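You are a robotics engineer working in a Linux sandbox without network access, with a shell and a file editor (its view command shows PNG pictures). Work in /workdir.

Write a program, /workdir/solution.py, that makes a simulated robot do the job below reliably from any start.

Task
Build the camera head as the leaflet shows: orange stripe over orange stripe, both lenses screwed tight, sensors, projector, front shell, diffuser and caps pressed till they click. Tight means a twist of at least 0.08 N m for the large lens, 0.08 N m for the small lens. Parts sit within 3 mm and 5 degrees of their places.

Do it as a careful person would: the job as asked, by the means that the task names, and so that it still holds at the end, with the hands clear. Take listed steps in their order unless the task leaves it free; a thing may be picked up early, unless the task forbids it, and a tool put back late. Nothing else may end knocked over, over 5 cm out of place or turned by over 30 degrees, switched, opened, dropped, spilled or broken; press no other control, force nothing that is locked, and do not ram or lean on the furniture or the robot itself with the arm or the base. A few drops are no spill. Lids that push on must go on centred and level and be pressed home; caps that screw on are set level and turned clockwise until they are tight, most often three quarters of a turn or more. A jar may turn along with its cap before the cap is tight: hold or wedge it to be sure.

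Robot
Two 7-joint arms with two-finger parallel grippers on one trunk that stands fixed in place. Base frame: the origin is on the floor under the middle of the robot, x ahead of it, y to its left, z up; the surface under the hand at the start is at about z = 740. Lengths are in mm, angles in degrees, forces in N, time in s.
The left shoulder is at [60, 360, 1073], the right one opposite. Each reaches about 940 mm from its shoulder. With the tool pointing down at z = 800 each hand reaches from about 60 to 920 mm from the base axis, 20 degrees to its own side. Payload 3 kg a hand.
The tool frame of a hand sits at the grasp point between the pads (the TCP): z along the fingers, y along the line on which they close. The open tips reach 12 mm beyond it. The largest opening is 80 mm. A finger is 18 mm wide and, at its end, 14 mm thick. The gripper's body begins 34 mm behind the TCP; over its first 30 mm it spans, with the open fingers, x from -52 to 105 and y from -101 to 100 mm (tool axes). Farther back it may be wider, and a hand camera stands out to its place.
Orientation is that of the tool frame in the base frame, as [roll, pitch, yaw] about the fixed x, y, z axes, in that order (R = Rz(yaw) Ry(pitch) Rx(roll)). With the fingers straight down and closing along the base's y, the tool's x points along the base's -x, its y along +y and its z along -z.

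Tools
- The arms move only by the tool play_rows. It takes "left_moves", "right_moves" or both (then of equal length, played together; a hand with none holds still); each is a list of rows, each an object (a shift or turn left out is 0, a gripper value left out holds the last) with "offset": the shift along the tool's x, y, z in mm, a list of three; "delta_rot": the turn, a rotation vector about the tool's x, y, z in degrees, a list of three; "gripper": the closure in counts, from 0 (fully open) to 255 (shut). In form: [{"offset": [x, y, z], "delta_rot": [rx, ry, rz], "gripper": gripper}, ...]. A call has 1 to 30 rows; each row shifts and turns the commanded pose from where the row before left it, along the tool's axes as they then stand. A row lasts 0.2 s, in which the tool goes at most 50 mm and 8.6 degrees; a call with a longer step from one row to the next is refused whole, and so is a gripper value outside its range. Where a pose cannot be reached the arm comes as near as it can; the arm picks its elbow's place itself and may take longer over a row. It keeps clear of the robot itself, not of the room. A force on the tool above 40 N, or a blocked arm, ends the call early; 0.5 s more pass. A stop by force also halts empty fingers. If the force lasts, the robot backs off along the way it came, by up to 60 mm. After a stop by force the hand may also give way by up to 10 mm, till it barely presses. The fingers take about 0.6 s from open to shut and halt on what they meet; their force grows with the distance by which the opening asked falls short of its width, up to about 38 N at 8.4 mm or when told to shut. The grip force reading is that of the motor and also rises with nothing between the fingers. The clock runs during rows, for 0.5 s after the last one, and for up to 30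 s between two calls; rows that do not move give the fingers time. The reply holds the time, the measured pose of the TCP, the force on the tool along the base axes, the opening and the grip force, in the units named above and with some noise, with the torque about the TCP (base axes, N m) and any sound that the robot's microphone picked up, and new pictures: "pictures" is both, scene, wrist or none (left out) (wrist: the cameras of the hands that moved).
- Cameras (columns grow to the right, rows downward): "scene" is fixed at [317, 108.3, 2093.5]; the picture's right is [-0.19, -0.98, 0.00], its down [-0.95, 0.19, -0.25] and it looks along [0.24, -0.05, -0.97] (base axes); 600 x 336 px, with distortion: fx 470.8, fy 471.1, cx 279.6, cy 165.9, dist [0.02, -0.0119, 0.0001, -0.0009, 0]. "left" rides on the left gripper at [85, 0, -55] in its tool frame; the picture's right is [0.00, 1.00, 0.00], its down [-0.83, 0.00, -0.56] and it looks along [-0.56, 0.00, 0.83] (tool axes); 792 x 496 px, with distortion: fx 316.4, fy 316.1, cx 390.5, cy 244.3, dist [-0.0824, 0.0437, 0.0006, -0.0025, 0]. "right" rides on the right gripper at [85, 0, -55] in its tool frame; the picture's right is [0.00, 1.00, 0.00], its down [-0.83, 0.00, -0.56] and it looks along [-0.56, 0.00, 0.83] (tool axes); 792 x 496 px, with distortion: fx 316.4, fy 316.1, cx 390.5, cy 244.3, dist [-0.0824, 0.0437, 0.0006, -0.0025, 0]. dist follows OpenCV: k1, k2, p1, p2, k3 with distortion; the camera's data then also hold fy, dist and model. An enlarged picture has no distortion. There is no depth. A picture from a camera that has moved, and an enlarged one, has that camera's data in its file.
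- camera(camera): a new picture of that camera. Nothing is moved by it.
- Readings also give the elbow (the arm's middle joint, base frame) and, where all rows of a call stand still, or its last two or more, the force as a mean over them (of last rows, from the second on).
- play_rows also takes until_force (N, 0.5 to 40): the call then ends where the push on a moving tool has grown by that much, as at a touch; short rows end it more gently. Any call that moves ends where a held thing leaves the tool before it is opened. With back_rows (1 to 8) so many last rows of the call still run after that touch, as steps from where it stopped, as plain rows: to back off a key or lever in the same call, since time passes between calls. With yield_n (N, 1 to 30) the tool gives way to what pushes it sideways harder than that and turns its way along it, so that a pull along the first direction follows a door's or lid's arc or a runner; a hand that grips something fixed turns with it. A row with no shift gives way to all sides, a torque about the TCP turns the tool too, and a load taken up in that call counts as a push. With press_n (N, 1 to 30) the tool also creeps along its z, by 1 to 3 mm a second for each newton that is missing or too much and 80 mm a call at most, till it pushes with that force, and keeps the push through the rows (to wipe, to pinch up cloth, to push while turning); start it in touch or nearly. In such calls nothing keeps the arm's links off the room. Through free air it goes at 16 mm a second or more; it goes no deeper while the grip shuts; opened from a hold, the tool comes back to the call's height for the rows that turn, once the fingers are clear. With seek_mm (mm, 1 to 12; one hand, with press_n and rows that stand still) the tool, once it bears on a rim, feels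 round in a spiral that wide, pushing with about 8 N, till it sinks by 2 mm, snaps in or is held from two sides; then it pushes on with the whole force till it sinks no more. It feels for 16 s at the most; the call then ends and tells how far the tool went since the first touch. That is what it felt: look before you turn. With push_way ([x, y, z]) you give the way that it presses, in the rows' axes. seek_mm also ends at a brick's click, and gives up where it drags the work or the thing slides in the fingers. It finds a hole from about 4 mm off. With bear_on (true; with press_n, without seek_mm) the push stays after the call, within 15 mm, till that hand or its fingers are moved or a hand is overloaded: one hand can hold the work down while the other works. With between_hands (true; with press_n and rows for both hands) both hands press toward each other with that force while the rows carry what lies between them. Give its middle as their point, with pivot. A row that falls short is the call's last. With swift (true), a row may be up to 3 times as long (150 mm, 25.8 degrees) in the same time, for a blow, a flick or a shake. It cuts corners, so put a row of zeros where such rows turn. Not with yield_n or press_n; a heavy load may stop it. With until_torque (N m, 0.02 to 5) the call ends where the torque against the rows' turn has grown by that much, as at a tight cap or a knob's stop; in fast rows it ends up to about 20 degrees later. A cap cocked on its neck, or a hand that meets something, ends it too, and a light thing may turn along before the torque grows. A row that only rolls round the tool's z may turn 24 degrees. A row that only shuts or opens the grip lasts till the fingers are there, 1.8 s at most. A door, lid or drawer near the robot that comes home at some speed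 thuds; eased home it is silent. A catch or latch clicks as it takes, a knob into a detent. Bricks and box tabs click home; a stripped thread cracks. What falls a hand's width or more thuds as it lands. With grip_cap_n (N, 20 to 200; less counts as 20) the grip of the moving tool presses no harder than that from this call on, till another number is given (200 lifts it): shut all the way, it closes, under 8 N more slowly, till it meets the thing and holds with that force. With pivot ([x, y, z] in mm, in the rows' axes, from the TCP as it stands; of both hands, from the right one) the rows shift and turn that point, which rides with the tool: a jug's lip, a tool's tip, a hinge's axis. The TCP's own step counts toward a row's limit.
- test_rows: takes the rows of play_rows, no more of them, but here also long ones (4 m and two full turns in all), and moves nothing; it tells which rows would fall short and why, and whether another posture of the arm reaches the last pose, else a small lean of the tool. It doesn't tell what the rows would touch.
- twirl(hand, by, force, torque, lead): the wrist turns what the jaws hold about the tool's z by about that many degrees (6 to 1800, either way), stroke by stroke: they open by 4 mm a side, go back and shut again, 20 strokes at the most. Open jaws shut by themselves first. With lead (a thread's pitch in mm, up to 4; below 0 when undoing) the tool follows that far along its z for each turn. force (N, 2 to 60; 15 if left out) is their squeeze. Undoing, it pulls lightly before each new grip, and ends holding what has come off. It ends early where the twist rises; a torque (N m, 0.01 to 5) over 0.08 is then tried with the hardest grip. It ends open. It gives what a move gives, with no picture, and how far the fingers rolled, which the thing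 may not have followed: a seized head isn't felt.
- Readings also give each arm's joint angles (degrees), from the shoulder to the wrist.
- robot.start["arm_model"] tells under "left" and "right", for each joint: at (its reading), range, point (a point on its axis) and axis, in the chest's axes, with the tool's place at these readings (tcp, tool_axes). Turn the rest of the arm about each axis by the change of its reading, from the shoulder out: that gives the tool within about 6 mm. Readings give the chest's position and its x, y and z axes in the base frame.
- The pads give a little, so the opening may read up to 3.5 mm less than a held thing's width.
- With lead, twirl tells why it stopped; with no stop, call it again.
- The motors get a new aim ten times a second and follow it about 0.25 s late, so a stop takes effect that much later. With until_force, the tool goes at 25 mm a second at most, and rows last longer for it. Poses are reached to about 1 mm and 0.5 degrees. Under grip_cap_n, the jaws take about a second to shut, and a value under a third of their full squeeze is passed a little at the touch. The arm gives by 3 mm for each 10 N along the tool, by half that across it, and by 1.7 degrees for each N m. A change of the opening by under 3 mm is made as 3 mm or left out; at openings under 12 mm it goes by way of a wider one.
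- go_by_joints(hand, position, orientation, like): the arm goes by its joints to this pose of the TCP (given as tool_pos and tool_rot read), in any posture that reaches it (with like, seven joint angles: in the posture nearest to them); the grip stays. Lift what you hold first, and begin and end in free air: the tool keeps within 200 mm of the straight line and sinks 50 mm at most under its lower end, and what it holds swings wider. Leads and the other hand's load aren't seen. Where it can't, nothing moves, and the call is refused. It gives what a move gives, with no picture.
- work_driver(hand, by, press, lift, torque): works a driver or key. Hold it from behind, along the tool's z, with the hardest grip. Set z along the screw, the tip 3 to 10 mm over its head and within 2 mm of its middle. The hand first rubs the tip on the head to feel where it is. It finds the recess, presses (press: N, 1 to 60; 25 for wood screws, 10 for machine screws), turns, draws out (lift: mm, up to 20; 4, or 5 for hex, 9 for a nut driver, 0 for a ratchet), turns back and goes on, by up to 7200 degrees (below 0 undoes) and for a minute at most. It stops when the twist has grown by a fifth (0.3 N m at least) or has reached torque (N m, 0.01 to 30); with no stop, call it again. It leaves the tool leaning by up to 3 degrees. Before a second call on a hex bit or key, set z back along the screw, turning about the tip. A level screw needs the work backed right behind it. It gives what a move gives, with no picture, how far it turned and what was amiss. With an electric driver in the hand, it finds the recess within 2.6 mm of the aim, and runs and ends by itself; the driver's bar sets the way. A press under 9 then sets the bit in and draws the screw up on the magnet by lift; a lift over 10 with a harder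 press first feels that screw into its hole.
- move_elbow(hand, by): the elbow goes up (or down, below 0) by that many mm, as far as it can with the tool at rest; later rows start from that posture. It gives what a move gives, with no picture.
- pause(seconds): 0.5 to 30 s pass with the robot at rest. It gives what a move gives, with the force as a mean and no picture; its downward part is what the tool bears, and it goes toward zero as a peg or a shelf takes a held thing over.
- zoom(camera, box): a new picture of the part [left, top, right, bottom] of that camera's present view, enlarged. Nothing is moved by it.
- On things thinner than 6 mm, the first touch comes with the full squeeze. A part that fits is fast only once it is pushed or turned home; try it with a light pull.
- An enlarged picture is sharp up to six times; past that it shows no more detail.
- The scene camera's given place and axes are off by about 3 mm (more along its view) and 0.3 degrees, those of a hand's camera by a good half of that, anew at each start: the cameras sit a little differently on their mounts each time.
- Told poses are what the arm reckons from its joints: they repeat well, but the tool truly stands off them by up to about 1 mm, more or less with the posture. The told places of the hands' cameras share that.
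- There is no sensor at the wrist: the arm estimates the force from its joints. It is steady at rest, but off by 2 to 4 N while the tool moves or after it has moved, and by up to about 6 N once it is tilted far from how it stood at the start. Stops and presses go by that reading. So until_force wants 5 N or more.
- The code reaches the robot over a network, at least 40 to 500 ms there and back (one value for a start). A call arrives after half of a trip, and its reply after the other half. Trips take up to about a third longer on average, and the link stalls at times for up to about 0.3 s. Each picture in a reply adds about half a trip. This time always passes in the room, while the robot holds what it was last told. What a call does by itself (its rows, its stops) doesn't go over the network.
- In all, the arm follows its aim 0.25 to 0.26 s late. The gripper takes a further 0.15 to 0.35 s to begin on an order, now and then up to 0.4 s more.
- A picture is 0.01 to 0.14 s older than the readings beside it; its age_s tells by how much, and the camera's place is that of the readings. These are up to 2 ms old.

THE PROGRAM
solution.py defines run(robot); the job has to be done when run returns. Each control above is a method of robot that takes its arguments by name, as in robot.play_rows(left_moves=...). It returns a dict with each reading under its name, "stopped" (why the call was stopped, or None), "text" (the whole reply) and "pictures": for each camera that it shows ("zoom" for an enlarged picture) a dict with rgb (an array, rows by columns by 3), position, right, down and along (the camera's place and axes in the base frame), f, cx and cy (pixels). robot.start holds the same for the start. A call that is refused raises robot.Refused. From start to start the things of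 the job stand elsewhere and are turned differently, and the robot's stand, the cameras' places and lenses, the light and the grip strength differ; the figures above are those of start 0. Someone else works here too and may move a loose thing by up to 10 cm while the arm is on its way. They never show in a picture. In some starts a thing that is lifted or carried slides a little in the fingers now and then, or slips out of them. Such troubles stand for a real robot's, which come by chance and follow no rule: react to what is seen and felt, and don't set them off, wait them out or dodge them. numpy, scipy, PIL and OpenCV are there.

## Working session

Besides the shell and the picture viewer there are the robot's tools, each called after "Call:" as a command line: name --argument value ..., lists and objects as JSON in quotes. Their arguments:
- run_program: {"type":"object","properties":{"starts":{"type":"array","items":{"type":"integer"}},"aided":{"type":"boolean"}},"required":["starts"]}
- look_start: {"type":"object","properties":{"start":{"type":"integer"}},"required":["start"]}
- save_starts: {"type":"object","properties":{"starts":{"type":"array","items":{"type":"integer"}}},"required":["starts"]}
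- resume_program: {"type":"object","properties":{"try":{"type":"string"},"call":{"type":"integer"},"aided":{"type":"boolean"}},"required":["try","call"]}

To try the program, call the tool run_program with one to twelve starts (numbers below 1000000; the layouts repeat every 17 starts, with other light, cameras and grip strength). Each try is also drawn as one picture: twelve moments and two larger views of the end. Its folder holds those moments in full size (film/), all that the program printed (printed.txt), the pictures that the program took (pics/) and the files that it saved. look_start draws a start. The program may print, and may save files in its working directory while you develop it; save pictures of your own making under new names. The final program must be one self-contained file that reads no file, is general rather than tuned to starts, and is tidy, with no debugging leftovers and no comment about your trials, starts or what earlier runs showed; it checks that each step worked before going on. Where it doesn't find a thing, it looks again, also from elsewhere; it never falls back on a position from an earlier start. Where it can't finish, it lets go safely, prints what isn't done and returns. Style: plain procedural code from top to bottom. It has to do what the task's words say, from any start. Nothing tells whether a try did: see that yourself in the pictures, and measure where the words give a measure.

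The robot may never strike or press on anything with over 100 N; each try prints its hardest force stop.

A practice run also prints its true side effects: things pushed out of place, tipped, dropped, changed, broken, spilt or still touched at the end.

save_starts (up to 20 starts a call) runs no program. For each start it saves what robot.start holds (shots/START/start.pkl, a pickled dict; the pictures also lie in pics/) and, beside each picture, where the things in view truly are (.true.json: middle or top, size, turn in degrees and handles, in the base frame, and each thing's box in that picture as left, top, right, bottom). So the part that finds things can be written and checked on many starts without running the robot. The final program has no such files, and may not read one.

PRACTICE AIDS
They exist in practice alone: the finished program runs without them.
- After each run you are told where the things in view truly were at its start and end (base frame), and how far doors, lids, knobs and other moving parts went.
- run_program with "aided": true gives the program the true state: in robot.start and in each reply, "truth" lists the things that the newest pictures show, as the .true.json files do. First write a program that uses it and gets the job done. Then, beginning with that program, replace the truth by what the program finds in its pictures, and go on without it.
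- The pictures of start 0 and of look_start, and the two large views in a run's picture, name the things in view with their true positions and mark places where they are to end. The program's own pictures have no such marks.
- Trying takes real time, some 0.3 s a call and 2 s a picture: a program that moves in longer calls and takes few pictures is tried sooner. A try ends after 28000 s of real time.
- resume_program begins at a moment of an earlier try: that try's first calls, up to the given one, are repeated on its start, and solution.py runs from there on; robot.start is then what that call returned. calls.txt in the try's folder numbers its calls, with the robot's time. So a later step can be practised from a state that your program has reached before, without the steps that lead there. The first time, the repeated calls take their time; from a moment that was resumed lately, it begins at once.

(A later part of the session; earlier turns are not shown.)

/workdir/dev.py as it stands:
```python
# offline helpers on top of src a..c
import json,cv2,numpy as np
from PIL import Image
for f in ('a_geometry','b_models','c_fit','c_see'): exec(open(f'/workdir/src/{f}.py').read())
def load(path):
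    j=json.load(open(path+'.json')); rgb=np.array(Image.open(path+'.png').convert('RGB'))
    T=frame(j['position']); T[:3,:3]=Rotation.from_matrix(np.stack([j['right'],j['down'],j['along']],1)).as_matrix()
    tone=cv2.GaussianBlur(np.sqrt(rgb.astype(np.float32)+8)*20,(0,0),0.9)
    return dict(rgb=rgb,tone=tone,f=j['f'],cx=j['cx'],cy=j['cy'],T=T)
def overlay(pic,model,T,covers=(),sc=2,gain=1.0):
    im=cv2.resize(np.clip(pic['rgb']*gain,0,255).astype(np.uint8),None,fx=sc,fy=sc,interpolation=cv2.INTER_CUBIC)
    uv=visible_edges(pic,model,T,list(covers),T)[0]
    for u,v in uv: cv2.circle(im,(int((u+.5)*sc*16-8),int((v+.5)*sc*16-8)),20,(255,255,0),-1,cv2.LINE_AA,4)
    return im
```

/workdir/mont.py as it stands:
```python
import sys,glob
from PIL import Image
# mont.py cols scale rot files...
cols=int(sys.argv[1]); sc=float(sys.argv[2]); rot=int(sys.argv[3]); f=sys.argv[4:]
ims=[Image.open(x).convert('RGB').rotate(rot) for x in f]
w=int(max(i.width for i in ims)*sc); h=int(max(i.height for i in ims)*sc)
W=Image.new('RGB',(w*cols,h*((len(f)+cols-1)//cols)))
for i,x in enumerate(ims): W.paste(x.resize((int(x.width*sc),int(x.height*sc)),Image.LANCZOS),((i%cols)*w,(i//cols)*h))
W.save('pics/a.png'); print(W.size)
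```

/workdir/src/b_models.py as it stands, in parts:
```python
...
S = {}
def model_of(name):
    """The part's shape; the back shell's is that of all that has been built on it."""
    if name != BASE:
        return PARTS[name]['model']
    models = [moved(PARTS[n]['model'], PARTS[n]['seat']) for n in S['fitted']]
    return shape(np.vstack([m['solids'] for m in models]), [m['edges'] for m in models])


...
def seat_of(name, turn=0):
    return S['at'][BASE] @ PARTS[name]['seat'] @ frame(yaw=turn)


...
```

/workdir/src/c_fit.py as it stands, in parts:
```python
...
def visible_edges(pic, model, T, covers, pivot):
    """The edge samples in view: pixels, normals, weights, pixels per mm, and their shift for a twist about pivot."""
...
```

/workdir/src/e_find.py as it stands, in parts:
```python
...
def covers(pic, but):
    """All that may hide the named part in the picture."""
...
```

```bash
cd /workdir; sed -n 150,215p runs/016_start102/log.txt | cut -c1-170 | grep -v "in hand\|gripped\|at grip"; cat > k.py <<'E'
# k.py run n [names...]: overlay of kept pictures
import sys,pickle
exec(open('/workdir/dev.py').read())
def kept(run,n):
    pic,st=pickle.load(open(f'/workdir/runs/{run}/kept{n}.pkl','rb'))
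    pic['tone']=cv2.GaussianBlur(np.sqrt(pic['rgb'].astype(np.float32)+8)*20,(0,0),0.9)
    S.update(st); return pic
for f in ('d_motion','e_find','e_plan'): exec(open(f'/workdir/src/{f}.py').read())
def log(*a,**k): pass
if __name__=='__main__':
    ims=[]
    for n in sys.argv[2].split(','):
        pic=kept(sys.argv[1],n); im=None
        for name in sys.argv[3:]:
            T=S['at'][name] if name in S['at'] else seat_of(name)
            o=overlay(pic,model_of(name),T,covers(pic,name),sc=1); im=o if im is None else np.maximum(im,o)
            print(n,name,len(visible_edges(pic,model_of(name),T,covers(pic,name),T)[0]))
        ims.append(cv2.resize((pic['rgb'] if im is None else im)[::-1,::-1],(640,400)))
    while len(ims)%2: ims.append(ims[0]*0)
    Image.fromarray(np.vstack([np.hstack(ims[i:i+2]) for i in range(0,len(ims),2)])).save('pics/a.png')
E
python3 k.py 016_start102 3,7,8,9 "back shell"
```

```text
432 plan first bumper True 21.5 right (180, 0)
435 inspect first bumper 0.98 (540.1 59.9 740.0 y174.3) [-0.1 0.1 0.2]
447 inspect back shell 0.87 (718.4 29.6 740.1 y-6.0) [0 0.3 -0.1]
449 seat 0.0 [0 0 0 0] #12
449 set down first bumper (540.0 60.0 740.0 y174.0)
452 SLID first bumper [-1.9 -0.1 1 0 2.1 0]
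460 plan first bumper True 21.6 right (180, 0)
463 inspect first bumper 0.99 (540.0 60.4 740.0 y173.9) [0 -0.4 -0.1]
470 stopped stopped in row 1 (right hand): the force on the tool passed its limit at 40 N (the readings are from after the stop); the commanded pose is now the measured o
474 inspect back shell 0.9 (718.1 29.3 740.1 y-6.0) [-0.3 -0.4 0]
477 seat 0.0 [0 0 0 0] #13
477 set down first bumper (540.0 60.0 740.0 y174.0)
486 plan first bumper True 21.5 right (180, 0)
489 inspect first bumper 0.99 (540.4 60.2 740.0 y173.9) [-0.3 -0.2 -0.1]
496 stopped stopped in row 1 (right hand): the force on the tool passed its limit at 40 N (the readings are from after the stop); the commanded pose is now the measured o
501 inspect back shell 0.88 (718.5 29.6 740.1 y-5.8) [0.3 0.4 0.2]
503 seat 0.0 [0 0 0 0] #14
503 set down first bumper (540.0 60.0 740.0 y174.1)
513 plan first bumper True 21.6 right (180, 0)
516 inspect first bumper 0.99 (540.3 60.2 740.0 y174.5) [-0.3 -0.3 0.3]
529 inspect back shell 0.87 (718.4 29.4 740.1 y-6.0) [-0.1 -0.2 -0.2]
531 seat 0.0 [0 0 0 0] #16
531 set down first bumper (540.0 60.0 740.0 y174.0)
541 plan first bumper True 21.6 right (180, 0)
544 inspect first bumper 1.0 (539.6 59.9 740.0 y174.0) [0.4 0.2 0]
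556 inspect back shell 0.82 (718.3 29.2 740.1 y-6.1) [0 -0.2 -0.1]
559 seat 0.0 [0 0 0 0] #17
559 set down first bumper (540.0 60.0 740.0 y173.9)
569 plan first bumper True 21.6 right (180, 0)
572 inspect first bumper 0.99 (540.2 60.3 740.0 y174.1) [-0.2 -0.3 0.1]
584 inspect back shell 0.86 (718.5 29.7 740.1 y-5.9) [0.1 0.4 0.1]
586 seat 0.0 [0 0 0 0] #18
586 set down first bumper (540.0 60.0 740.0 y174.1)
596 plan first bumper True 21.6 right (180, 0)
599 inspect first bumper 0.98 (539.9 60.3 740.0 y174.1) [0.1 -0.3 0]
612 inspect back shell 0.85 (718.4 29.5 740.1 y-5.9) [-0.1 -0.2 0]
614 seat 0.0 [0 0 0 0] #19
614 set down first bumper (540.0 60.0 740.0 y174.1)
3 back shell 638
7 back shell 687
8 back shell 729
9 back shell 60
```

View /workdir/pics/a.png

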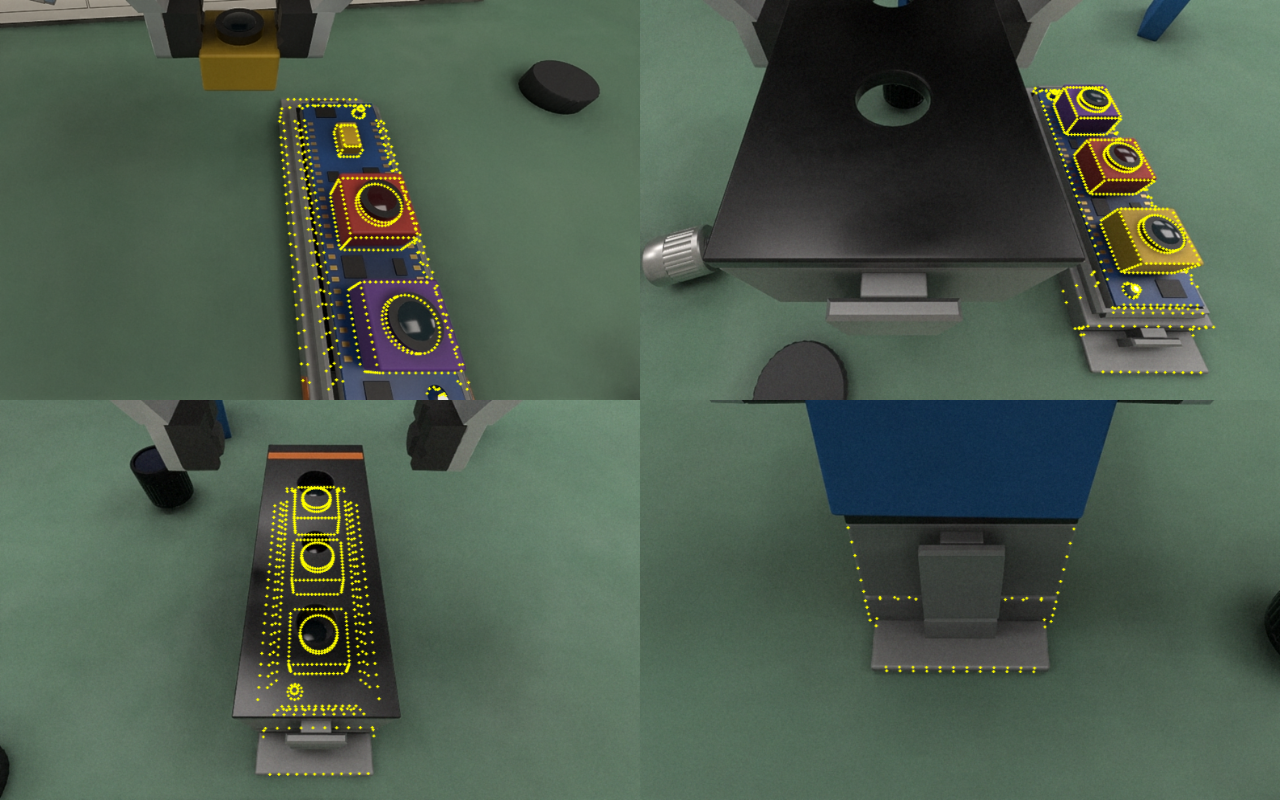

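```bash
cd /workdir; head -5 runs/016_start102/calls.txt | cut -c1-250; grep -n -E "^ *[0-9]+ .*(46[5-9]|470|471)\.[0-9]" runs/016_start102/calls.txt | cut -c1-260 | head -12; sed -n 155,172p runs/016_start102/log.txt | cut -c1-150; echo; grep -v "in hand\|gripped" runs/016_start112/log.txt | cut -c1-150 | sed -n 3,110p
```

```text
1 3.0 s play_rows
2 3.9 s play_rows
3 4.0 s zoom
4 5.8 s play_rows
5 5.9 s zoom
320:320 467.7 s play_rows
321:321 467.8 s zoom
322:322 468.9 s play_rows
323:323 470.0 s play_rows
324:324 470.0 s zoom
325:325 471.5 s play_rows
447 inspect back shell 0.87 (718.4 29.6 740.1 y-6.0) [0 0.3 -0.1]
449 seat 0.0 [0 0 0 0] #12
449 set down first bumper (540.0 60.0 740.0 y174.0)
452 in hand 0.87 [-1.6 0.53 1.17]
452 SLID first bumper [-1.9 -0.1 1 0 2.1 0]
460 plan first bumper True 21.6 right (180, 0)
463 inspect first bumper 0.99 (540.0 60.4 740.0 y173.9) [0 -0.4 -0.1]
468 at grip 0.92 [0.4 0] [-0.05 0.02 0.36]
470 stopped stopped in row 1 (right hand): the force on the tool passed its limit at 40 N (the readings are from after the stop); the commanded pose i
470 gripped 47.9 32.3
470 in hand 0.91 [-1.47 0.09 0.9]
474 inspect back shell 0.9 (718.1 29.3 740.1 y-6.0) [-0.3 -0.4 0]
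477 seat 0.0 [0 0 0 0] #13
477 set down first bumper (540.0 60.0 740.0 y174.0)
480 in hand 0.85 [-1.38 0.07 0.66]
486 plan first bumper True 21.5 right (180, 0)
489 inspect first bumper 0.99 (540.4 60.2 740.0 y173.9) [-0.3 -0.2 -0.1]
494 at grip 0.75 [0.7 -0.2] [-0.11 0 0.73]

39 found small lens 0.65 (639.5 -66.4 752.0 y170.2 lean90) 6
39 found back shell 0.88 (660.7 59.2 740.0 y-95.9) 6
39 found heat block 0.88 (658.9 472.2 740.0 y110.5) 6
39 found depth sensor 0.92 (736.7 112.0 740.0 y15.6) 6
39 found large cap 0.89 (749.4 13.7 740.0 y0.0) 6
39 found colour sensor 0.86 (751.6 367.8 740.0 y21.1) 6
39 found dot projector 0.85 (756.1 223.8 740.0 y56.6) 6
39 found second bumper 0.92 (577.0 141.5 740.0 y32.2) 6
39 found first bumper 0.91 (425.9 122.9 740.0 y-128.0) 6
39 found circuit board 0.81 (476.9 218.7 740.0 y-28.4) 6
39 found front shell 0.87 (502.5 -102.8 740.0 y-58.3) 6
39 found small cap 0.8 (771.7 -205.0 740.0 y0.0) 6
39 found large lens 0.86 (597.8 -115.3 740.0 y0.0) 6
39 found diffuser 0.82 (595.8 -240.1 740.0 y0.0) 6
44 inspect back shell 0.96 (662.8 60.5 740.0 y-95.8) [-1.5 2 0.2]
44 stripe 0.095 #1
44 ===== heat block
44 aside small lens 44.0
48 inspect small lens 0.46 (641.5 -62.2 752.0 y172.4 lean90) [0 -4.5 0] #2
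69 found small lens 0.67 (639.8 -64.2 752.0 y179.9 lean90) 3
69 aside small lens 27.7
74 inspect small lens 0.9 (640.1 -62.2 752.0 y-176.4 lean90) [0 -2 0]
79 at grip 0.96 [0.2 0] [-0.04 0.02 0.37]
84 set down small lens (573.2 47.2 752.0 y-151.4 lean90)
95 plan heat block True 16.0 left (-90, 0)
105 inspect heat block 1.0 (659.7 473.0 740.0 y109.6) [0.4 -1 -0.9]
110 at grip 0.9 [0.5 0.3] [-0.11 0.03 0.53]
120 inspect back shell 0.89 (662.7 60.4 740.1 y-95.8) [0.1 -0.1 0]
122 seat 0.89 [-0.02 -0.1 0.81 0.01]
126 touch (0, 0) 0.65 [-0.42 0.01] [-0.22 0.01] [2.1 1.5 3.4] False
126 home heat block 0.65 False
130 seated heat block 0.72 0.94 [0.05 -0.02 0.11] (663.0 60.5 740.1 y-95.9)
130 ===== circuit board
130 plan circuit board True 37.6 left (0, 0)
136 inspect circuit board 0.97 (476.7 218.7 740.0 y-28.5) [-0.1 -0.1 0]
142 at grip 0.9 [0.5 -0.5] [-0.12 -0.05 0.59]
150 inspect back shell 0.82 (661.6 60.0 740.1 y-95.7) [0.7 -1.4 0.2]
153 inspect back shell 0.83 (662.8 60.4 740.2 y-96.0) [-0.6 1.2 -0.3]
153 seat 0.73 [0.24 -0.68 0.66 0.25]
160 touch (0, 0) 3.58 [0.05 -0.58] [0.45 0.12] [1.7 -0.1 2.7] False
160 home circuit board 3.58 False
164 seated circuit board 0.93 0.86 [0.04 -0.01 1.74] (662.6 60.7 740.2 y-95.8)
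164 ===== depth sensor
164 plan depth sensor True 14.6 left (0, 0)
172 inspect depth sensor 1.0 (738.2 112.9 740.0 y16.5) [1.6 0.4 0.9]
177 at grip 0.96 [0.5 0] [-0.06 -0.08 0.4]
186 inspect back shell 0.75 (662.6 60.3 740.2 y-95.8) [0.4 0 0]
188 seat 0.88 [0.14 -0.09 1.46 -0.16]
193 touch (0, 0) 1.06 [0.07 -0.17] [0.47 -0.57] [-0.2 0.7 2.4] False
198 press 28.7 20.9 781.3 True
198 home depth sensor -0.24 True
202 seated depth sensor 0.78 0.92 [0 0.07 1.2] (662.5 60.3 740.2 y-95.9)
202 ===== dot projector
202 plan dot projector False 5.8 left (-90, 0)
208 inspect dot projector 0.99 (756.8 223.8 740.0 y56.1) [0.3 -0.6 -0.5]
214 at grip 0.95 [0.6 -0.2] [-0.02 0.12 0.46]
218 set down dot projector (420.0 20.0 740.0 y-44.0)
221 stopped stopped in row 11 (left hand): the held thing left the tool; the commanded pose is now the measured one
221 DROPPED dot projector 0.0 (585.9 121.5 813.6 y-84.6)
256 found dot projector 0.54 (713.5 201.1 740.0 y57.0) 6
256 plan dot projector True 14.0 left (180, 0)
263 inspect dot projector 0.38 (712.4 199.7 740.0 y62.8) [-1.7 0.2 5.8] #3
287 found dot projector 0.54 (713.5 201.0 740.0 y57.3) 6
287 plan dot projector True 14.0 left (180, 0)
294 inspect dot projector 0.38 (709.6 200.9 740.0 y62.5) [-2.2 3.3 5.2] #4
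318 found dot projector 0.55 (713.4 200.8 740.0 y57.0) 6
318 plan dot projector True 14.0 left (180, 0)
325 inspect dot projector 0.41 (712.3 199.7 740.0 y62.9) [-1.5 0.3 5.8] #5
349 found dot projector 0.54 (713.5 200.8 740.0 y57.3) 6
349 plan dot projector True 14.0 left (180, 0)
356 inspect dot projector 0.4 (712.5 199.7 740.0 y62.8) [-1.5 0.2 5.5] #6
380 found dot projector 0.55 (713.4 200.9 740.0 y57.1) 6
380 plan dot projector True 14.0 left (180, 0)
388 inspect dot projector 0.41 (710.1 200.9 740.0 y62.5) [-1.8 2.8 5.4] #7
419 found dot projector 0.54 (713.5 200.8 740.0 y57.1) 7
419 plan dot projector True 15.0 left (180, 0)
429 inspect dot projector 0.42 (712.2 199.5 740.0 y62.9) [-1.8 0.3 5.8] #8
453 found dot projector 0.56 (713.3 200.9 740.0 y57.3) 6
453 plan dot projector True 14.0 left (180, 0)
460 inspect dot projector 0.42 (712.3 199.7 740.0 y62.9) [-1.5 0.2 5.6] #9
492 found dot projector 0.54 (713.4 200.7 740.0 y57.3) 7
492 plan dot projector True 15.0 left (180, 0)
502 inspect dot projector 0.41 (712.5 199.7 740.0 y62.8) [-1.3 0.2 5.6] #10
516 wide left [-2.8 26.1 -1 0.1 -0.3 -0.1] 692 68
517 wide left [-2.3 25 -0.8 0 -0.3 0] 692 68
526 found dot projector 0.55 (713.5 201.0 740.0 y57.0) 6
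526 plan dot projector True 14.0 left (180, 0)
534 inspect dot projector 0.4 (712.4 199.9 740.0 y62.9) [-1.5 0.3 5.9] #11
547 wide left [-3 27.2 -0.3 0 -0.1 -0.1] 692 68
548 wide left [-2.5 26.5 -0.3 0.1 -0.1 -0.1] 692 68
558 found dot projector 0.54 (713.2 201.0 740.0 y57.2) 6
558 plan dot projector True 14.0 left (180, 0)
565 inspect dot projector 0.43 (712.3 199.9 740.0 y63.0) [-1.4 0.1 5.8] #12
579 wide left [-3 27.3 -0.9 0 -0.2 -0.2] 692 68
580 wide left [-2.5 26.1 -0.7 0 -0.1 -0.1] 692 68
590 found dot projector 0.56 (713.3 201.1 740.0 y57.3) 6
590 plan dot projector True 14.0 left (180, 0)
597 inspect dot projector 0.4 (712.6 199.8 740.0 y62.9) [-1.4 -0.1 5.6] #13
610 wide left [-3.4 29 -0.8 0 0 -0.1] 692 68
611 wide left [-2.9 27.4 -0.7 0 0 -0.1] 692 68
628 found dot projector 0.54 (713.5 201.2 740.0 y57.2) 7
628 plan dot projector True 15.0 left (180, 0)
639 inspect dot projector 0.38 (712.2 199.7 740.0 y62.9) [-1.9 0.2 5.7] #14
652 wide left [-4.1 28.2 0 0.2 0 -0.1] 692 68
653 wide left [-3.1 26.9 0.1 0.2 0 -0.1] 692 68
663 found dot projector 0.56 (713.2 201.5 740.0 y56.8) 6
663 plan dot projector True 14.0 left (180, 0)
670 inspect dot projector 0.39 (712.5 199.7 740.0 y62.9) [-1.9 -0.4 6.1] #15
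```

```bash
cd /workdir; ls runs/016_start112/film runs/016_start112/pics | head -60 | tr '\n' ' '; sed -n 18,30p runs/016_start112/log.txt | cut -c1-150; cat runs/016_start112/printed.txt | head; grep -n zoom runs/016_start112/calls.txt | sed -n 8,26p | tr '\n' ';'
```

```text
runs/016_start112/film: 00_0s.png 01_24s.png 02_62s.png 03_87s.png 04_126s.png 05_160s.png 06_229s.png 07_285s.png 08_398s.png 09_494s.png 10_641s.png 11_676s.png  runs/016_start112/pics: 000_left.json 000_left.png 000_right.json 000_right.png 000_scene.json 000_scene.png 003_zoom.json 003_zoom.png 006_zoom.json 006_zoom.png 009_zoom.json 009_zoom.png 012_zoom.json 012_zoom.png 016_zoom.json 016_zoom.png 019_zoom.json 019_zoom.png 023_zoom.json 023_zoom.png 028_zoom.json 028_zoom.png 031_zoom.json 031_zoom.png 035_zoom.json 035_zoom.png 039_zoom.json 039_zoom.png 042_zoom.json 042_zoom.png 046_zoom.json 046_zoom.png 051_zoom.json 051_zoom.png 057_zoom.json 057_zoom.png 060_zoom.json 060_zoom.png 064_zoom.json 064_zoom.png 068_zoom.json 068_zoom.png 072_zoom.json 072_zoom.png 083_zoom.json 44 stripe 0.095 #1
44 ===== heat block
44 aside small lens 44.0
48 inspect small lens 0.46 (641.5 -62.2 752.0 y172.4 lean90) [0 -4.5 0] #2
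69 found small lens 0.67 (639.8 -64.2 752.0 y179.9 lean90) 3
69 aside small lens 27.7
74 inspect small lens 0.9 (640.1 -62.2 752.0 y-176.4 lean90) [0 -2 0]
79 at grip 0.96 [0.2 0] [-0.04 0.02 0.37]
82 gripped 22.6 29.7
82 in hand 0.96 [0.21 -0.11 0.05]
84 set down small lens (573.2 47.2 752.0 y-151.4 lean90)
87 in hand 0.98 [0.17 -0.1 -0.03]
95 plan heat block True 16.0 left (-90, 0)
not done: ['dot projector', 'colour sensor', 'front shell', 'first bumper', 'second bumper', 'small lens', 'large lens', 'diffuser', 'large cap', 'small cap']
23:23 31.9 s zoom;26:26 35.5 s zoom;29:29 39.0 s zoom;32:32 44.0 s zoom;35:35 48.6 s zoom;38:38 53.0 s zoom;42:42 61.5 s zoom;46:46 69.5 s zoom;49:49 74.0 s zoom;52:52 79.4 s zoom;55:55 81.9 s zoom;58:58 87.2 s zoom;67:67 105.2 s zoom;70:70 110.6 s zoom;73:73 113.1 s zoom;76:76 119.7 s zoom;78:78 122.1 s zoom;79:79 122.3 s zoom;85:85 130.6 s zoom;
```

```bash
cd /workdir; P=runs/016_start112; ls $P/pics/*zoom.png | sed -n 11,18p | tr '\n' ' '; python3 mont.py 3 0.55 180 $(ls $P/pics/*zoom.png | sed -n 10,18p); cp pics/a.png pics/b.png; python3 mont.py 3 0.6 0 $P/film/0[1-6]*
```

```text
runs/016_start112/pics/039_zoom.png runs/016_start112/pics/042_zoom.png runs/016_start112/pics/046_zoom.png runs/016_start112/pics/051_zoom.png runs/016_start112/pics/057_zoom.png runs/016_start112/pics/060_zoom.png runs/016_start112/pics/064_zoom.png runs/016_start112/pics/068_zoom.png (1305, 819)
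(1152, 480)
```

View /workdir/pics/b.png

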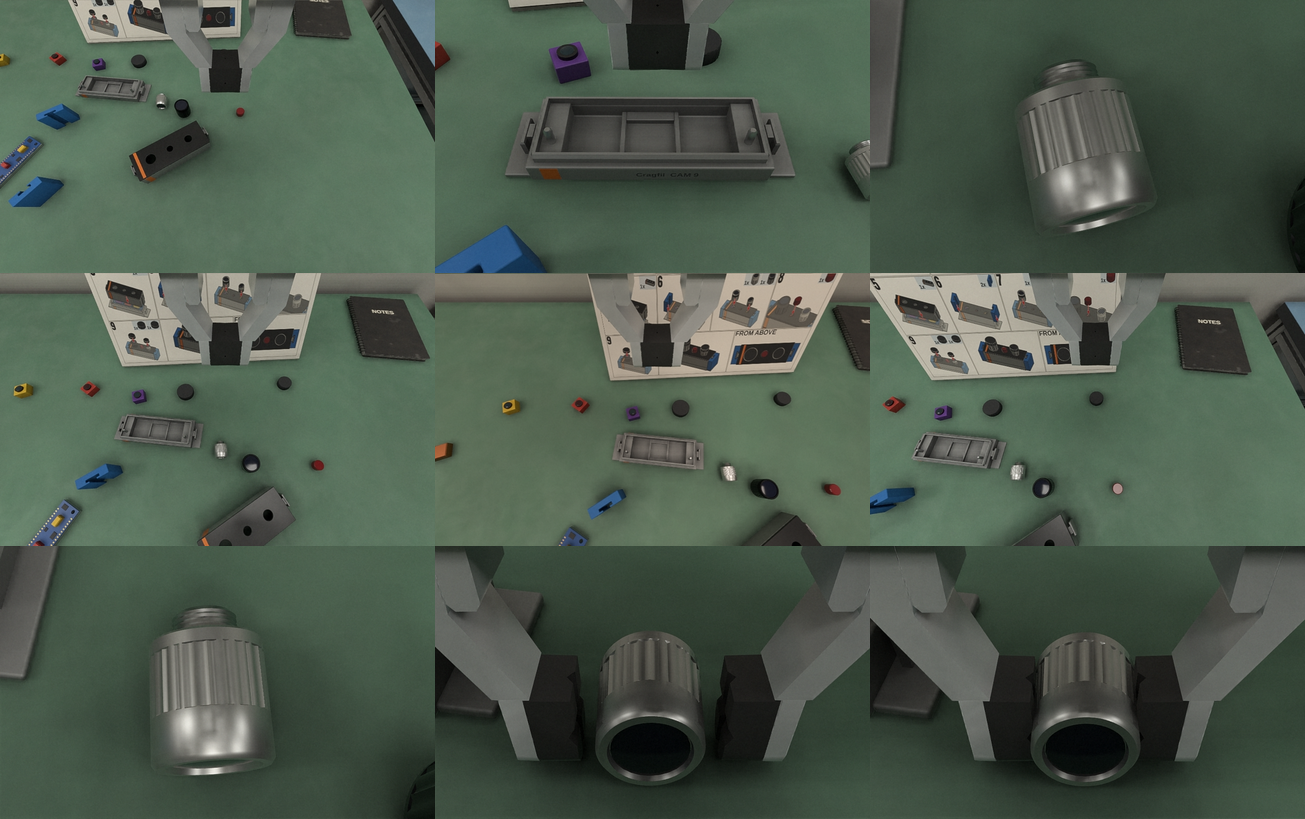

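View /workdir/pics/a.png

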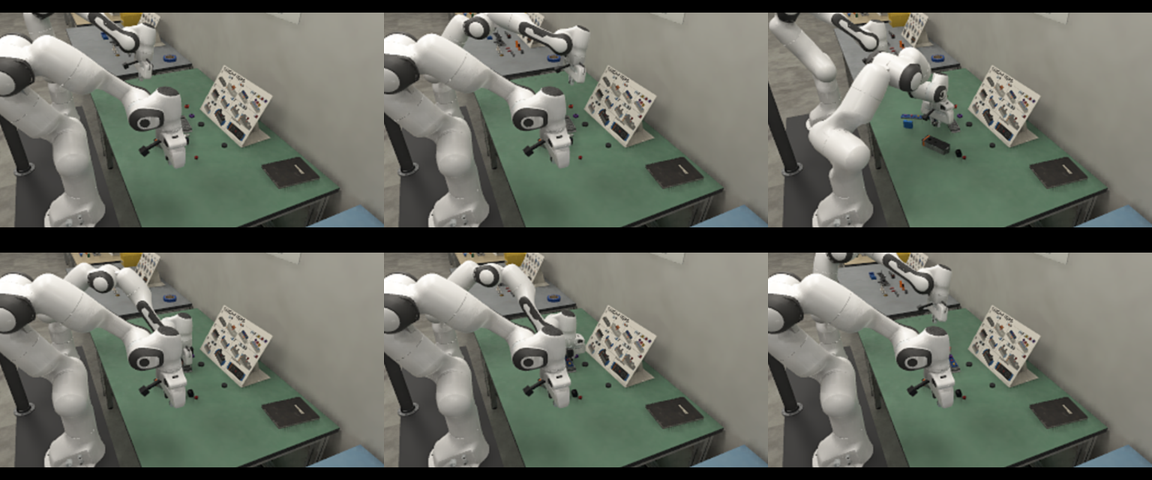

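```bash
cd /workdir; P=runs/016_start112; python3 - <<'E'
from PIL import Image
import glob
P='runs/016_start112'
W=Image.new('RGB',(1200,700))
for i,f in enumerate(['02_62s','03_87s','04_126s']):
    im=Image.open(f'{P}/film/{f}.png'); 
    W.paste(im.crop((240,200,340,287)).resize((400,348),Image.LANCZOS),(i*400,0))
fs=sorted(glob.glob(P+'/pics/*zoom.png'))
W.paste(Image.open(fs[18]).rotate(180).resize((560,350)),(0,350))
W.paste(Image.open(fs[-4]).rotate(180).resize((560,350)),(600,350))
W.save('pics/a.png')
E
```

```text
(no output)
```

View /workdir/pics/a.png

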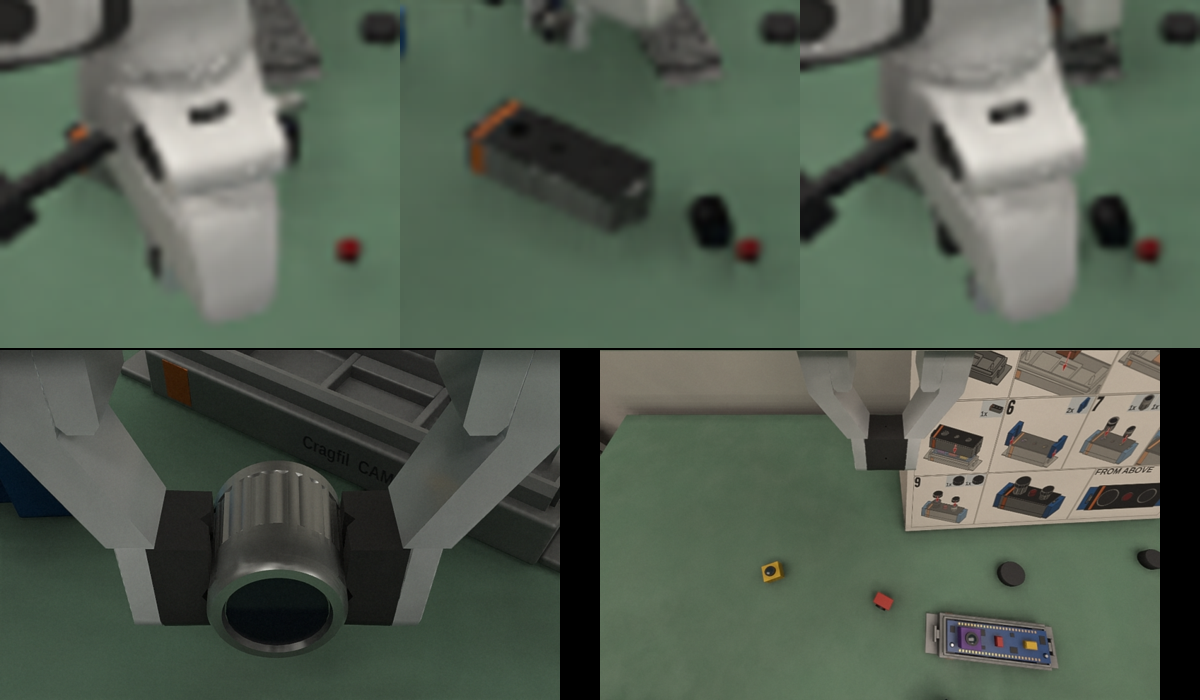

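```bash
cd /workdir; sed -n 46,58p runs/016_start112/calls.txt | tr '\n' ';'; echo; awk '$2>276 && $2<284' runs/016_start105/calls.txt | tr '\n' ';'; echo; awk '$2>439 && $2<557' runs/016_start105/calls.txt | tr '\n' ';'; echo; awk '$2>173 && $2<181' runs/016_start102/calls.txt | tr '\n' ';'
cat > solution.py <<'E'
def run(robot):
    def show(r):
        for t in r.get('truth', []):
            if 'lens' in str(t.get('name')) and 'cap' not in str(t.get('name')):
                print(r['clock'], {k: t[k] for k in t if k in ('name','middle','turn','tilt','top')})
    show(robot.start)
    print(robot.start['right_tool_pos'], robot.start['right_tool_rot'])
    show(robot.camera(camera='scene'))
    show(robot.camera(camera='right'))
E
```

```text
46 69.5 s zoom;47 71.0 s play_rows;48 73.8 s play_rows;49 74.0 s zoom;50 76.1 s play_rows;51 79.3 s play_rows;52 79.4 s zoom;53 80.6 s play_rows;54 81.8 s play_rows;55 81.9 s zoom;56 83.5 s play_rows;57 87.1 s play_rows;58 87.2 s zoom;
196 277.6 s play_rows;197 278.7 s play_rows;198 279.9 s play_rows;199 281.0 s play_rows;200 282.0 s play_rows;201 283.3 s play_rows;
320 440.7 s play_rows;321 492.2 s twirl;322 552.2 s twirl;323 553.0 s play_rows;324 554.1 s play_rows;325 555.9 s play_rows;326 555.9 s zoom;
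120 174.9 s play_rows;121 176.1 s play_rows;122 177.3 s play_rows;123 178.4 s play_rows;124 179.4 s play_rows;125 180.8 s play_rows;
```

Call:
resume_program --try "016_start112" --call 49 --aided true

```text
start 112: the program crashed; ended at 74 s after 1 calls; force stops 0; side effects: none; picture: runs/017_start112/film.png
truly, at the start (base frame, mm): camera back shell middle [662.0, 60.0, 753.0], turned -96.0 degrees; copper heat block middle [660.0, 473.0, 746.0], turned 109.0 degrees; circuit board middle [477.0, 219.0, 747.0], turned -29.0 degrees; end bumper middle [577.0, 142.0, 762.0], turned 32.0 degrees; end bumper middle [426.0, 124.0, 762.0], turned -128.0 degrees; depth sensor middle [738.0, 113.0, 749.0], turned -164.0 degrees; dot projector middle [757.0, 224.0, 749.0], turned 56.0 degrees; colour sensor middle [752.0, 368.0, 749.0], turned -69.0 degrees; camera front shell middle [502.0, -103.0, 758.0], turned -58.0 degrees; large lens middle [598.0, -115.0, 758.0], turned -83.0 degrees; large lens cap middle [750.0, 14.0, 746.0], turned -53.0 degrees; small lens middle [625.0, -63.0, 752.0], turned 7.0 degrees; small lens cap middle [773.0, -205.0, 746.0], turned -53.0 degrees; projector diffuser middle [596.0, -240.0, 747.0], turned 164.0 degrees; leaflet middle [927.0, -36.0, 873.0], turned -87.0 degrees
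truly, at the end (base frame, mm): camera back shell middle [662.0, 60.0, 753.0], turned -96.0 degrees; copper heat block middle [660.0, 473.0, 746.0], turned 109.0 degrees; circuit board middle [477.0, 219.0, 747.0], turned -29.0 degrees; end bumper middle [577.0, 142.0, 762.0], turned 32.0 degrees; end bumper middle [426.0, 124.0, 762.0], turned -128.0 degrees; depth sensor middle [738.0, 113.0, 749.0], turned -164.0 degrees; dot projector middle [757.0, 224.0, 749.0], turned 56.0 degrees; colour sensor middle [752.0, 368.0, 749.0], turned -69.0 degrees; camera front shell middle [502.0, -103.0, 758.0], turned -58.0 degrees; large lens middle [598.0, -115.0, 758.0], turned -83.0 degrees; large lens cap middle [750.0, 14.0, 746.0], turned -53.0 degrees; small lens middle [625.0, -63.0, 752.0], turned 7.0 degrees; small lens cap middle [773.0, -205.0, 746.0], turned -53.0 degrees; projector diffuser middle [596.0, -240.0, 747.0], turned 164.0 degrees; leaflet middle [927.0, -36.0, 873.0], turned -87.0 degrees
74.0 {'name': 'large lens', 'tilt': 0}
74.0 {'name': 'small lens', 'tilt': 90}
[677.1, -64.8, 830.3] [179.9, 0.1, 179.8]
Traceback (most recent call last):
  File "solution.py", line 8, in run
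    show(robot.camera(camera='scene'))
    ~~~~^^^^^^^^^^^^^^^^^^^^^^^^^^^^^^
  File "solution.py", line 5, in show
    print(r['clock'], {k: t[k] for k in t if k in ('name','middle','turn','tilt','top')})
          ~^^^^^^^^^
KeyError: 'clock'
```

```bash
cd /workdir; cat > solution.py <<'E'
def run(robot):
    print(robot.start['right_tool_pos'], robot.start['right_tool_rot'], robot.start['right_finger_gap'])
    robot.camera(camera='scene')
    robot.camera(camera='right')
E
```

```text
(no output)
```

Call:
resume_program --try "016_start112" --call 51

```text
start 112: the program ran to its end; ended at 80 s after 2 calls; force stops 0; side effects: none; picture: runs/018_start112/film.png
truly, at the start (base frame, mm): camera back shell middle [662.0, 60.0, 753.0], turned -96.0 degrees; copper heat block middle [660.0, 473.0, 746.0], turned 109.0 degrees; circuit board middle [477.0, 219.0, 747.0], turned -29.0 degrees; end bumper middle [577.0, 142.0, 762.0], turned 32.0 degrees; end bumper middle [426.0, 124.0, 762.0], turned -128.0 degrees; depth sensor middle [738.0, 113.0, 749.0], turned -164.0 degrees; dot projector middle [757.0, 224.0, 749.0], turned 56.0 degrees; colour sensor middle [752.0, 368.0, 749.0], turned -69.0 degrees; camera front shell middle [502.0, -103.0, 758.0], turned -58.0 degrees; large lens middle [598.0, -115.0, 758.0], turned -83.0 degrees; large lens cap middle [750.0, 14.0, 746.0], turned -53.0 degrees; small lens middle [625.0, -63.0, 752.0], turned 7.0 degrees; small lens cap middle [773.0, -205.0, 746.0], turned -53.0 degrees; projector diffuser middle [596.0, -240.0, 747.0], turned 164.0 degrees; leaflet middle [927.0, -36.0, 873.0], turned -87.0 degrees
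truly, at the end (base frame, mm): camera back shell middle [662.0, 60.0, 753.0], turned -96.0 degrees; circuit board middle [477.0, 219.0, 747.0], turned -29.0 degrees; end bumper middle [577.0, 142.0, 762.0], turned 32.0 degrees; end bumper middle [426.0, 124.0, 762.0], turned -128.0 degrees; depth sensor middle [738.0, 113.0, 749.0], turned -164.0 degrees; dot projector middle [757.0, 224.0, 749.0], turned 56.0 degrees; camera front shell middle [502.0, -103.0, 758.0], turned -58.0 degrees; large lens middle [582.0, -203.0, 755.0], turned -7.0 degrees; large lens cap middle [750.0, 14.0, 746.0], turned -53.0 degrees; small lens middle [625.0, -63.0, 752.0], turned 7.0 degrees; small lens cap middle [773.0, -205.0, 746.0], turned -53.0 degrees; projector diffuser middle [596.0, -240.0, 747.0], turned 164.0 degrees; leaflet middle [927.0, -36.0, 873.0], turned -87.0 degrees
[622.0, -63.3, 755.2] [-179.9, -10.1, -176.6] 32.9
```

Call:
resume_program --try "016_start112" --call 50

```text
start 112: the program ran to its end; ended at 77 s after 2 calls; force stops 0; side effects: none; picture: runs/019_start112/film.png
truly, at the start (base frame, mm): camera back shell middle [662.0, 60.0, 753.0], turned -96.0 degrees; copper heat block middle [660.0, 473.0, 746.0], turned 109.0 degrees; circuit board middle [477.0, 219.0, 747.0], turned -29.0 degrees; end bumper middle [577.0, 142.0, 762.0], turned 32.0 degrees; end bumper middle [426.0, 124.0, 762.0], turned -128.0 degrees; depth sensor middle [738.0, 113.0, 749.0], turned -164.0 degrees; dot projector middle [757.0, 224.0, 749.0], turned 56.0 degrees; colour sensor middle [752.0, 368.0, 749.0], turned -69.0 degrees; camera front shell middle [502.0, -103.0, 758.0], turned -58.0 degrees; large lens middle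 [598.0, -115.0, 758.0], turned -83.0 degrees; large lens cap middle [750.0, 14.0, 746.0], turned -53.0 degrees; small lens middle [625.0, -63.0, 752.0], turned 7.0 degrees; small lens cap middle [773.0, -205.0, 746.0], turned -53.0 degrees; projector diffuser middle [596.0, -240.0, 747.0], turned 164.0 degrees; leaflet middle [927.0, -36.0, 873.0], turned -87.0 degrees
truly, at the end (base frame, mm): camera back shell middle [662.0, 60.0, 753.0], turned -96.0 degrees; copper heat block middle [660.0, 473.0, 746.0], turned 109.0 degrees; circuit board middle [477.0, 219.0, 747.0], turned -29.0 degrees; end bumper middle [577.0, 142.0, 762.0], turned 32.0 degrees; end bumper middle [426.0, 124.0, 762.0], turned -128.0 degrees; depth sensor middle [738.0, 113.0, 749.0], turned -164.0 degrees; dot projector middle [757.0, 224.0, 749.0], turned 56.0 degrees; camera front shell middle [502.0, -103.0, 758.0], turned -58.0 degrees; large lens middle [582.0, -203.0, 755.0], turned -7.0 degrees; large lens cap middle [750.0, 14.0, 746.0], turned -53.0 degrees; small lens middle [625.0, -63.0, 752.0], turned 7.0 degrees; small lens cap middle [773.0, -205.0, 746.0], turned -53.0 degrees; projector diffuser middle [596.0, -240.0, 747.0], turned 164.0 degrees; leaflet middle [927.0, -36.0, 873.0], turned -87.0 degrees
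[622.5, -64.2, 813.5] [-179.9, -10.1, -176.7] 32.9
```

```bash
cd /workdir; cat > solution.py <<'E'
import numpy as np
def run(robot):
    h='right'
    def show(tag,r):
        print(tag, r['clock'], r[h+'_tool_pos'], r[h+'_tool_rot'], r[h+'_force'], r[h+'_moment'], r[h+'_finger_gap'], [l for l in r['text'].split('\n') if l.startswith(('heard','stopped'))])
        return r
    show('start',robot.start)
    show('rest',robot.pause(seconds=1))
    for i in range(14):
        r=show(i,robot.play_rows(right_moves=[{'offset':[0,0,0.7]},{},{},{}]))
        if r['stopped'] or 'heard' in r['text']: break
    show('rest',robot.pause(seconds=1))
    show('back',robot.play_rows(right_moves=[{'offset':[0,0,-2]}]*4+[{},{},{}]))
    show('press',robot.play_rows(right_moves=[{}]*10,press_n=30))
    show('rest',robot.pause(seconds=1))
    show('zero',robot.play_rows(right_moves=[{}]*3))
E
```

```text
(no output)
```

Call:
resume_program --try "016_start105" --call 200

```text
start 105: the program ran to its end; ended at 295 s after 8 calls; force stops 0; side effects: ch front is still touched; picture: runs/020_start105/film.png
truly, at the start (base frame, mm): camera back shell middle [541.0, -86.0, 753.0], turned -12.0 degrees; copper heat block middle [734.0, -70.0, 746.0], turned 154.0 degrees; circuit board middle [561.0, 58.0, 747.0], turned 130.0 degrees; end bumper middle [505.0, -221.0, 762.0], turned 72.0 degrees; end bumper middle [528.0, 181.0, 762.0], turned 59.0 degrees; depth sensor middle [685.0, -8.0, 749.0], turned -178.0 degrees; dot projector middle [698.0, 161.0, 749.0], turned -119.0 degrees; colour sensor middle [754.0, 239.0, 749.0], turned -20.0 degrees; camera front shell middle [505.0, -356.0, 758.0], turned -63.0 degrees; large lens middle [582.0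, -211.0, 758.0], turned -102.0 degrees; large lens cap middle [744.0, -220.0, 746.0], turned -57.0 degrees; small lens middle [683.0, -297.0, 755.0], turned -107.0 degrees; small lens cap middle [812.0, -336.0, 746.0], turned 171.0 degrees; projector diffuser middle [743.0, -277.0, 747.0], turned 78.0 degrees
truly, at the end (base frame, mm): camera back shell middle [542.0, -86.0, 753.0], turned -12.0 degrees; copper heat block middle [542.0, -86.0, 750.0], turned 168.0 degrees; circuit board middle [543.0, -86.0, 763.0], turned -11.0 degrees; end bumper middle [505.0, -221.0, 762.0], turned 72.0 degrees; end bumper middle [528.0, 181.0, 762.0], turned 59.0 degrees; depth sensor middle [505.0, -78.0, 773.0], turned 169.0 degrees; dot projector middle [543.0, -86.0, 773.0], turned -11.0 degrees; colour sensor middle [580.0, -93.0, 773.0], turned -11.0 degrees; camera front shell middle [542.0, -86.0, 772.0], turned -12.0 degrees; large lens middle [582.0, -211.0, 758.0], turned -102.0 degrees; large lens cap middle [744.0, -220.0, 746.0], turned -57.0 degrees; small lens middle [683.0, -297.0, 755.0], turned -107.0 degrees; small lens cap middle [812.0, -336.0, 746.0], turned 171.0 degrees; projector diffuser middle [743.0, -277.0, 747.0], turned 78.0 degrees; leaflet middle [918.0, -81.0, 873.0], turned -85.0 degrees
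start 282.0 [542.4, -86.2, 782.2] [-179.9, -0.1, -11.6] [-9.6, -3.9, 25.5] [0.03, -0.08, 0.0] 54.0 []
rest 283.5 [542.5, -86.2, 782.2] [-179.9, -0.1, -11.6] [-9.4, -3.8, 25.2] [0.04, -0.09, -0.04] 54.0 []
0 284.9 [542.5, -86.2, 782.1] [-179.9, -0.1, -11.6] [-9.1, -3.9, 25.1] [0.04, -0.09, -0.03] 54.0 []
1 286.2 [542.2, -86.4, 781.2] [-179.9, -0.2, -11.6] [-10.5, -4.2, 26.5] [0.01, -0.08, -0.01] 54.0 ['heard: snap']
rest 287.8 [542.3, -86.4, 781.2] [-179.9, -0.2, -11.6] [-10.4, -4.2, 26.4] [0.01, -0.07, 0.01] 54.0 []
back 289.7 [542.3, -86.4, 781.2] [-179.9, -0.2, -11.6] [-3.2, 0.0, 6.5] [0.11, -0.18, 0.0] 54.0 []
press 292.3 [542.4, -86.3, 781.2] [-179.9, -0.3, -11.6] [-10.3, -4.2, 28.2] [-0.01, -0.07, 0.02] 54.0 []
rest 293.8 [542.5, -86.3, 781.2] [-179.9, -0.3, -11.6] [-10.2, -4.1, 28.0] [-0.02, -0.07, 0.01] 54.0 []
zero 295.0 [542.5, -86.3, 781.2] [-179.9, -0.3, -11.6] [-10.1, -4.1, 28.1] [0.0, -0.08, 0.02] 54.0 []
```

```bash
cd /workdir; cat > solution.py <<'E'
import numpy as np
from scipy.spatial.transform import Rotation
def run(robot):
    h='left'
    def show(tag,r):
        print(tag, r['clock'], r[h+'_tool_pos'], r[h+'_tool_rot'], r[h+'_force'], r[h+'_moment'], r[h+'_finger_gap'], [l for l in r['text'].split('\n') if l.startswith(('heard','stopped'))])
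        return r
    r=show('start',robot.start)
    print(r[h+'_joint angles'])
    F0=np.array(r[h+'_force'])
    R=Rotation.from_euler('xyz',r[h+'_tool_rot'],degrees=True).as_matrix()
    total=np.zeros(3)
    for i in range(14):
        F=np.array(r[h+'_force'])-F0
        d=np.r_[0.12*F[:2], -min(2.5,0.3*(34-F[2]))]
        total+=d
        r=show(total.round(1),robot.play_rows(left_moves=[{'offset':(R.T@d/2).tolist()}]*2+[{}]))
        if r['stopped'] or r[h+'_force'][2]>31: break
    show('back',robot.play_rows(left_moves=[{'offset':(-R.T@total/6).tolist()}]*6+[{}]))
E
```

```text
(no output)
```

Call:
resume_program --try "016_start102" --call 120

```text
start 102: the program ran to its end; ended at 187 s after 10 calls; force stops 0; side effects: ch depth is still touched; picture: runs/021_start102/film.png
truly, at the start (base frame, mm): camera back shell middle [718.0, 29.0, 753.0], turned -6.0 degrees; copper heat block middle [474.0, -1.0, 746.0], turned 94.0 degrees; circuit board middle [750.0, 194.0, 747.0], turned 8.0 degrees; end bumper middle [541.0, -40.0, 762.0], turned 106.0 degrees; end bumper middle [564.0, 168.0, 762.0], turned -131.0 degrees; depth sensor middle [720.0, 133.0, 749.0], turned -90.0 degrees; dot projector middle [791.0, 266.0, 749.0], turned 62.0 degrees; colour sensor middle [661.0, 256.0, 749.0], turned 67.0 degrees; camera front shell middle [584.0, -250.0, 758.0], turned -91.0 degrees; large lens middle [632.0, -63.0, 758.0], turned -105.0 degrees; large lens cap middle [795.0, -126.0, 746.0], turned -75.0 degrees; small lens middle [734.0, -181.0, 752.0], turned 104.0 degrees; small lens cap middle [791.0, -242.0, 746.0], turned 155.0 degrees; projector diffuser middle [731.0, -232.0, 747.0], turned -118.0 degrees
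truly, at the end (base frame, mm): camera back shell middle [718.0, 29.0, 753.0], turned -6.0 degrees; copper heat block middle [718.0, 29.0, 750.0], turned -7.0 degrees; circuit board middle [718.0, 29.0, 764.0], turned -6.0 degrees; end bumper middle [541.0, -40.0, 762.0], turned 106.0 degrees; end bumper middle [564.0, 168.0, 762.0], turned -131.0 degrees; depth sensor middle [680.0, 33.0, 774.0], turned -6.0 degrees; dot projector middle [791.0, 266.0, 749.0], turned 62.0 degrees; colour sensor middle [661.0, 256.0, 749.0], turned 67.0 degrees; camera front shell middle [584.0, -250.0, 758.0], turned -91.0 degrees; large lens middle [632.0, -63.0, 758.0], turned -105.0 degrees; large lens cap middle [795.0, -126.0, 746.0], turned -75.0 degrees; small lens middle [734.0, -181.0, 752.0], turned 104.0 degrees; small lens cap middle [791.0, -242.0, 746.0], turned 155.0 degrees; projector diffuser middle [731.0, -232.0, 747.0], turned -118.0 degrees; leaflet middle [994.0, 68.0, 873.0], turned -91.0 degrees
start 174.9 [681.5, 33.3, 782.7] [179.9, 0.1, 173.9] [0.6, 0.0, -1.2] [-0.04, 0.08, -0.07] 23.4 ["stopped in row 13 (left hand): the force on the tool changed by as much as was asked; the commanded pose now lies on the row's line, as far along as the tool got"]
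[18.2, 50.1, 11.4, 87.8, -12.9, 43.4, 28.9]
[ 0.   0.  -2.5] 176.1 [681.5, 33.2, 782.7] [179.9, 0.1, 173.9] [-1.1, 0.8, 2.7] [-0.04, 0.1, -0.08] 23.4 []
[-0.2  0.1 -5. ] 177.3 [681.5, 33.2, 782.6] [179.9, 0.2, 173.9] [-0.9, 1.6, 7.4] [-0.03, 0.11, -0.08] 23.4 []
[-0.4  0.3 -7.5] 178.4 [681.5, 33.2, 782.5] [180.0, 0.3, 173.8] [-2.5, 0.7, 10.9] [-0.01, 0.16, -0.07] 23.4 []
[ -0.8   0.4 -10. ] 179.6 [681.5, 33.2, 782.4] [180.0, 0.3, 173.8] [-4.2, 1.7, 14.7] [-0.02, 0.18, -0.08] 23.4 []
[ -1.3   0.6 -12.5] 180.8 [681.0, 33.4, 781.5] [180.0, 0.2, 173.8] [-3.2, 1.8, 19.0] [0.07, 0.29, -0.03] 23.4 ['heard: snap']
[ -1.8   0.8 -15. ] 181.9 [681.1, 33.4, 781.5] [-179.9, 0.3, 173.8] [-3.6, 1.7, 22.0] [0.09, 0.32, -0.02] 23.4 []
[ -2.3   1.  -17.5] 183.1 [681.1, 33.4, 781.4] [-179.9, 0.5, 173.9] [-3.7, 2.4, 27.1] [0.1, 0.3, -0.04] 23.4 []
[ -2.8   1.3 -19.2] 184.2 [681.1, 33.4, 781.4] [-179.9, 0.5, 173.9] [-4.3, 3.0, 28.5] [0.1, 0.26, -0.03] 23.4 []
[ -3.4   1.6 -20.5] 185.4 [681.1, 33.4, 781.4] [-179.9, 0.7, 173.9] [-3.5, 3.2, 31.3] [0.1, 0.24, -0.05] 23.4 []
back 187.4 [680.9, 33.4, 782.4] [179.9, 0.1, 173.8] [1.7, -0.8, -0.7] [0.03, 0.1, -0.06] 23.4 []
```

```bash
cd /workdir; cat > solution.py <<'E'
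import numpy as np
def run(robot):
    h='right'
    def show(tag,r):
        print(tag, r[h+'_tool_pos'], r[h+'_tool_rot'][2], r[h+'_force'], r[h+'_moment'][2], r[h+'_finger_gap'], [l for l in r['text'].split('\n') if l.startswith(('heard','stopped'))])
        return r
    def truth(full=False):
        r=robot.camera(camera='right')
        for t in r.get('truth', []):
            if t['name'] in ('small lens','camera front shell'):
                print('   ', t if full else {k:v for k,v in t.items() if k in ('name','turn_deg','turn','yaw','yaw_deg')})
    show('start',robot.start)
    truth(True)
    show('grip',robot.play_rows(right_moves=[{'gripper':255},{},{}]))
    for i in range(12):
        show(i,robot.play_rows(right_moves=[{'delta_rot':[0,0,1.5]},{},{},{}]))
        if i%4==3: truth(True)
    for i in range(8):
        show(i,robot.play_rows(right_moves=[{'delta_rot':[0,0,-3]},{},{},{}]))
    truth(True)
E
```

```text
(no output)
```

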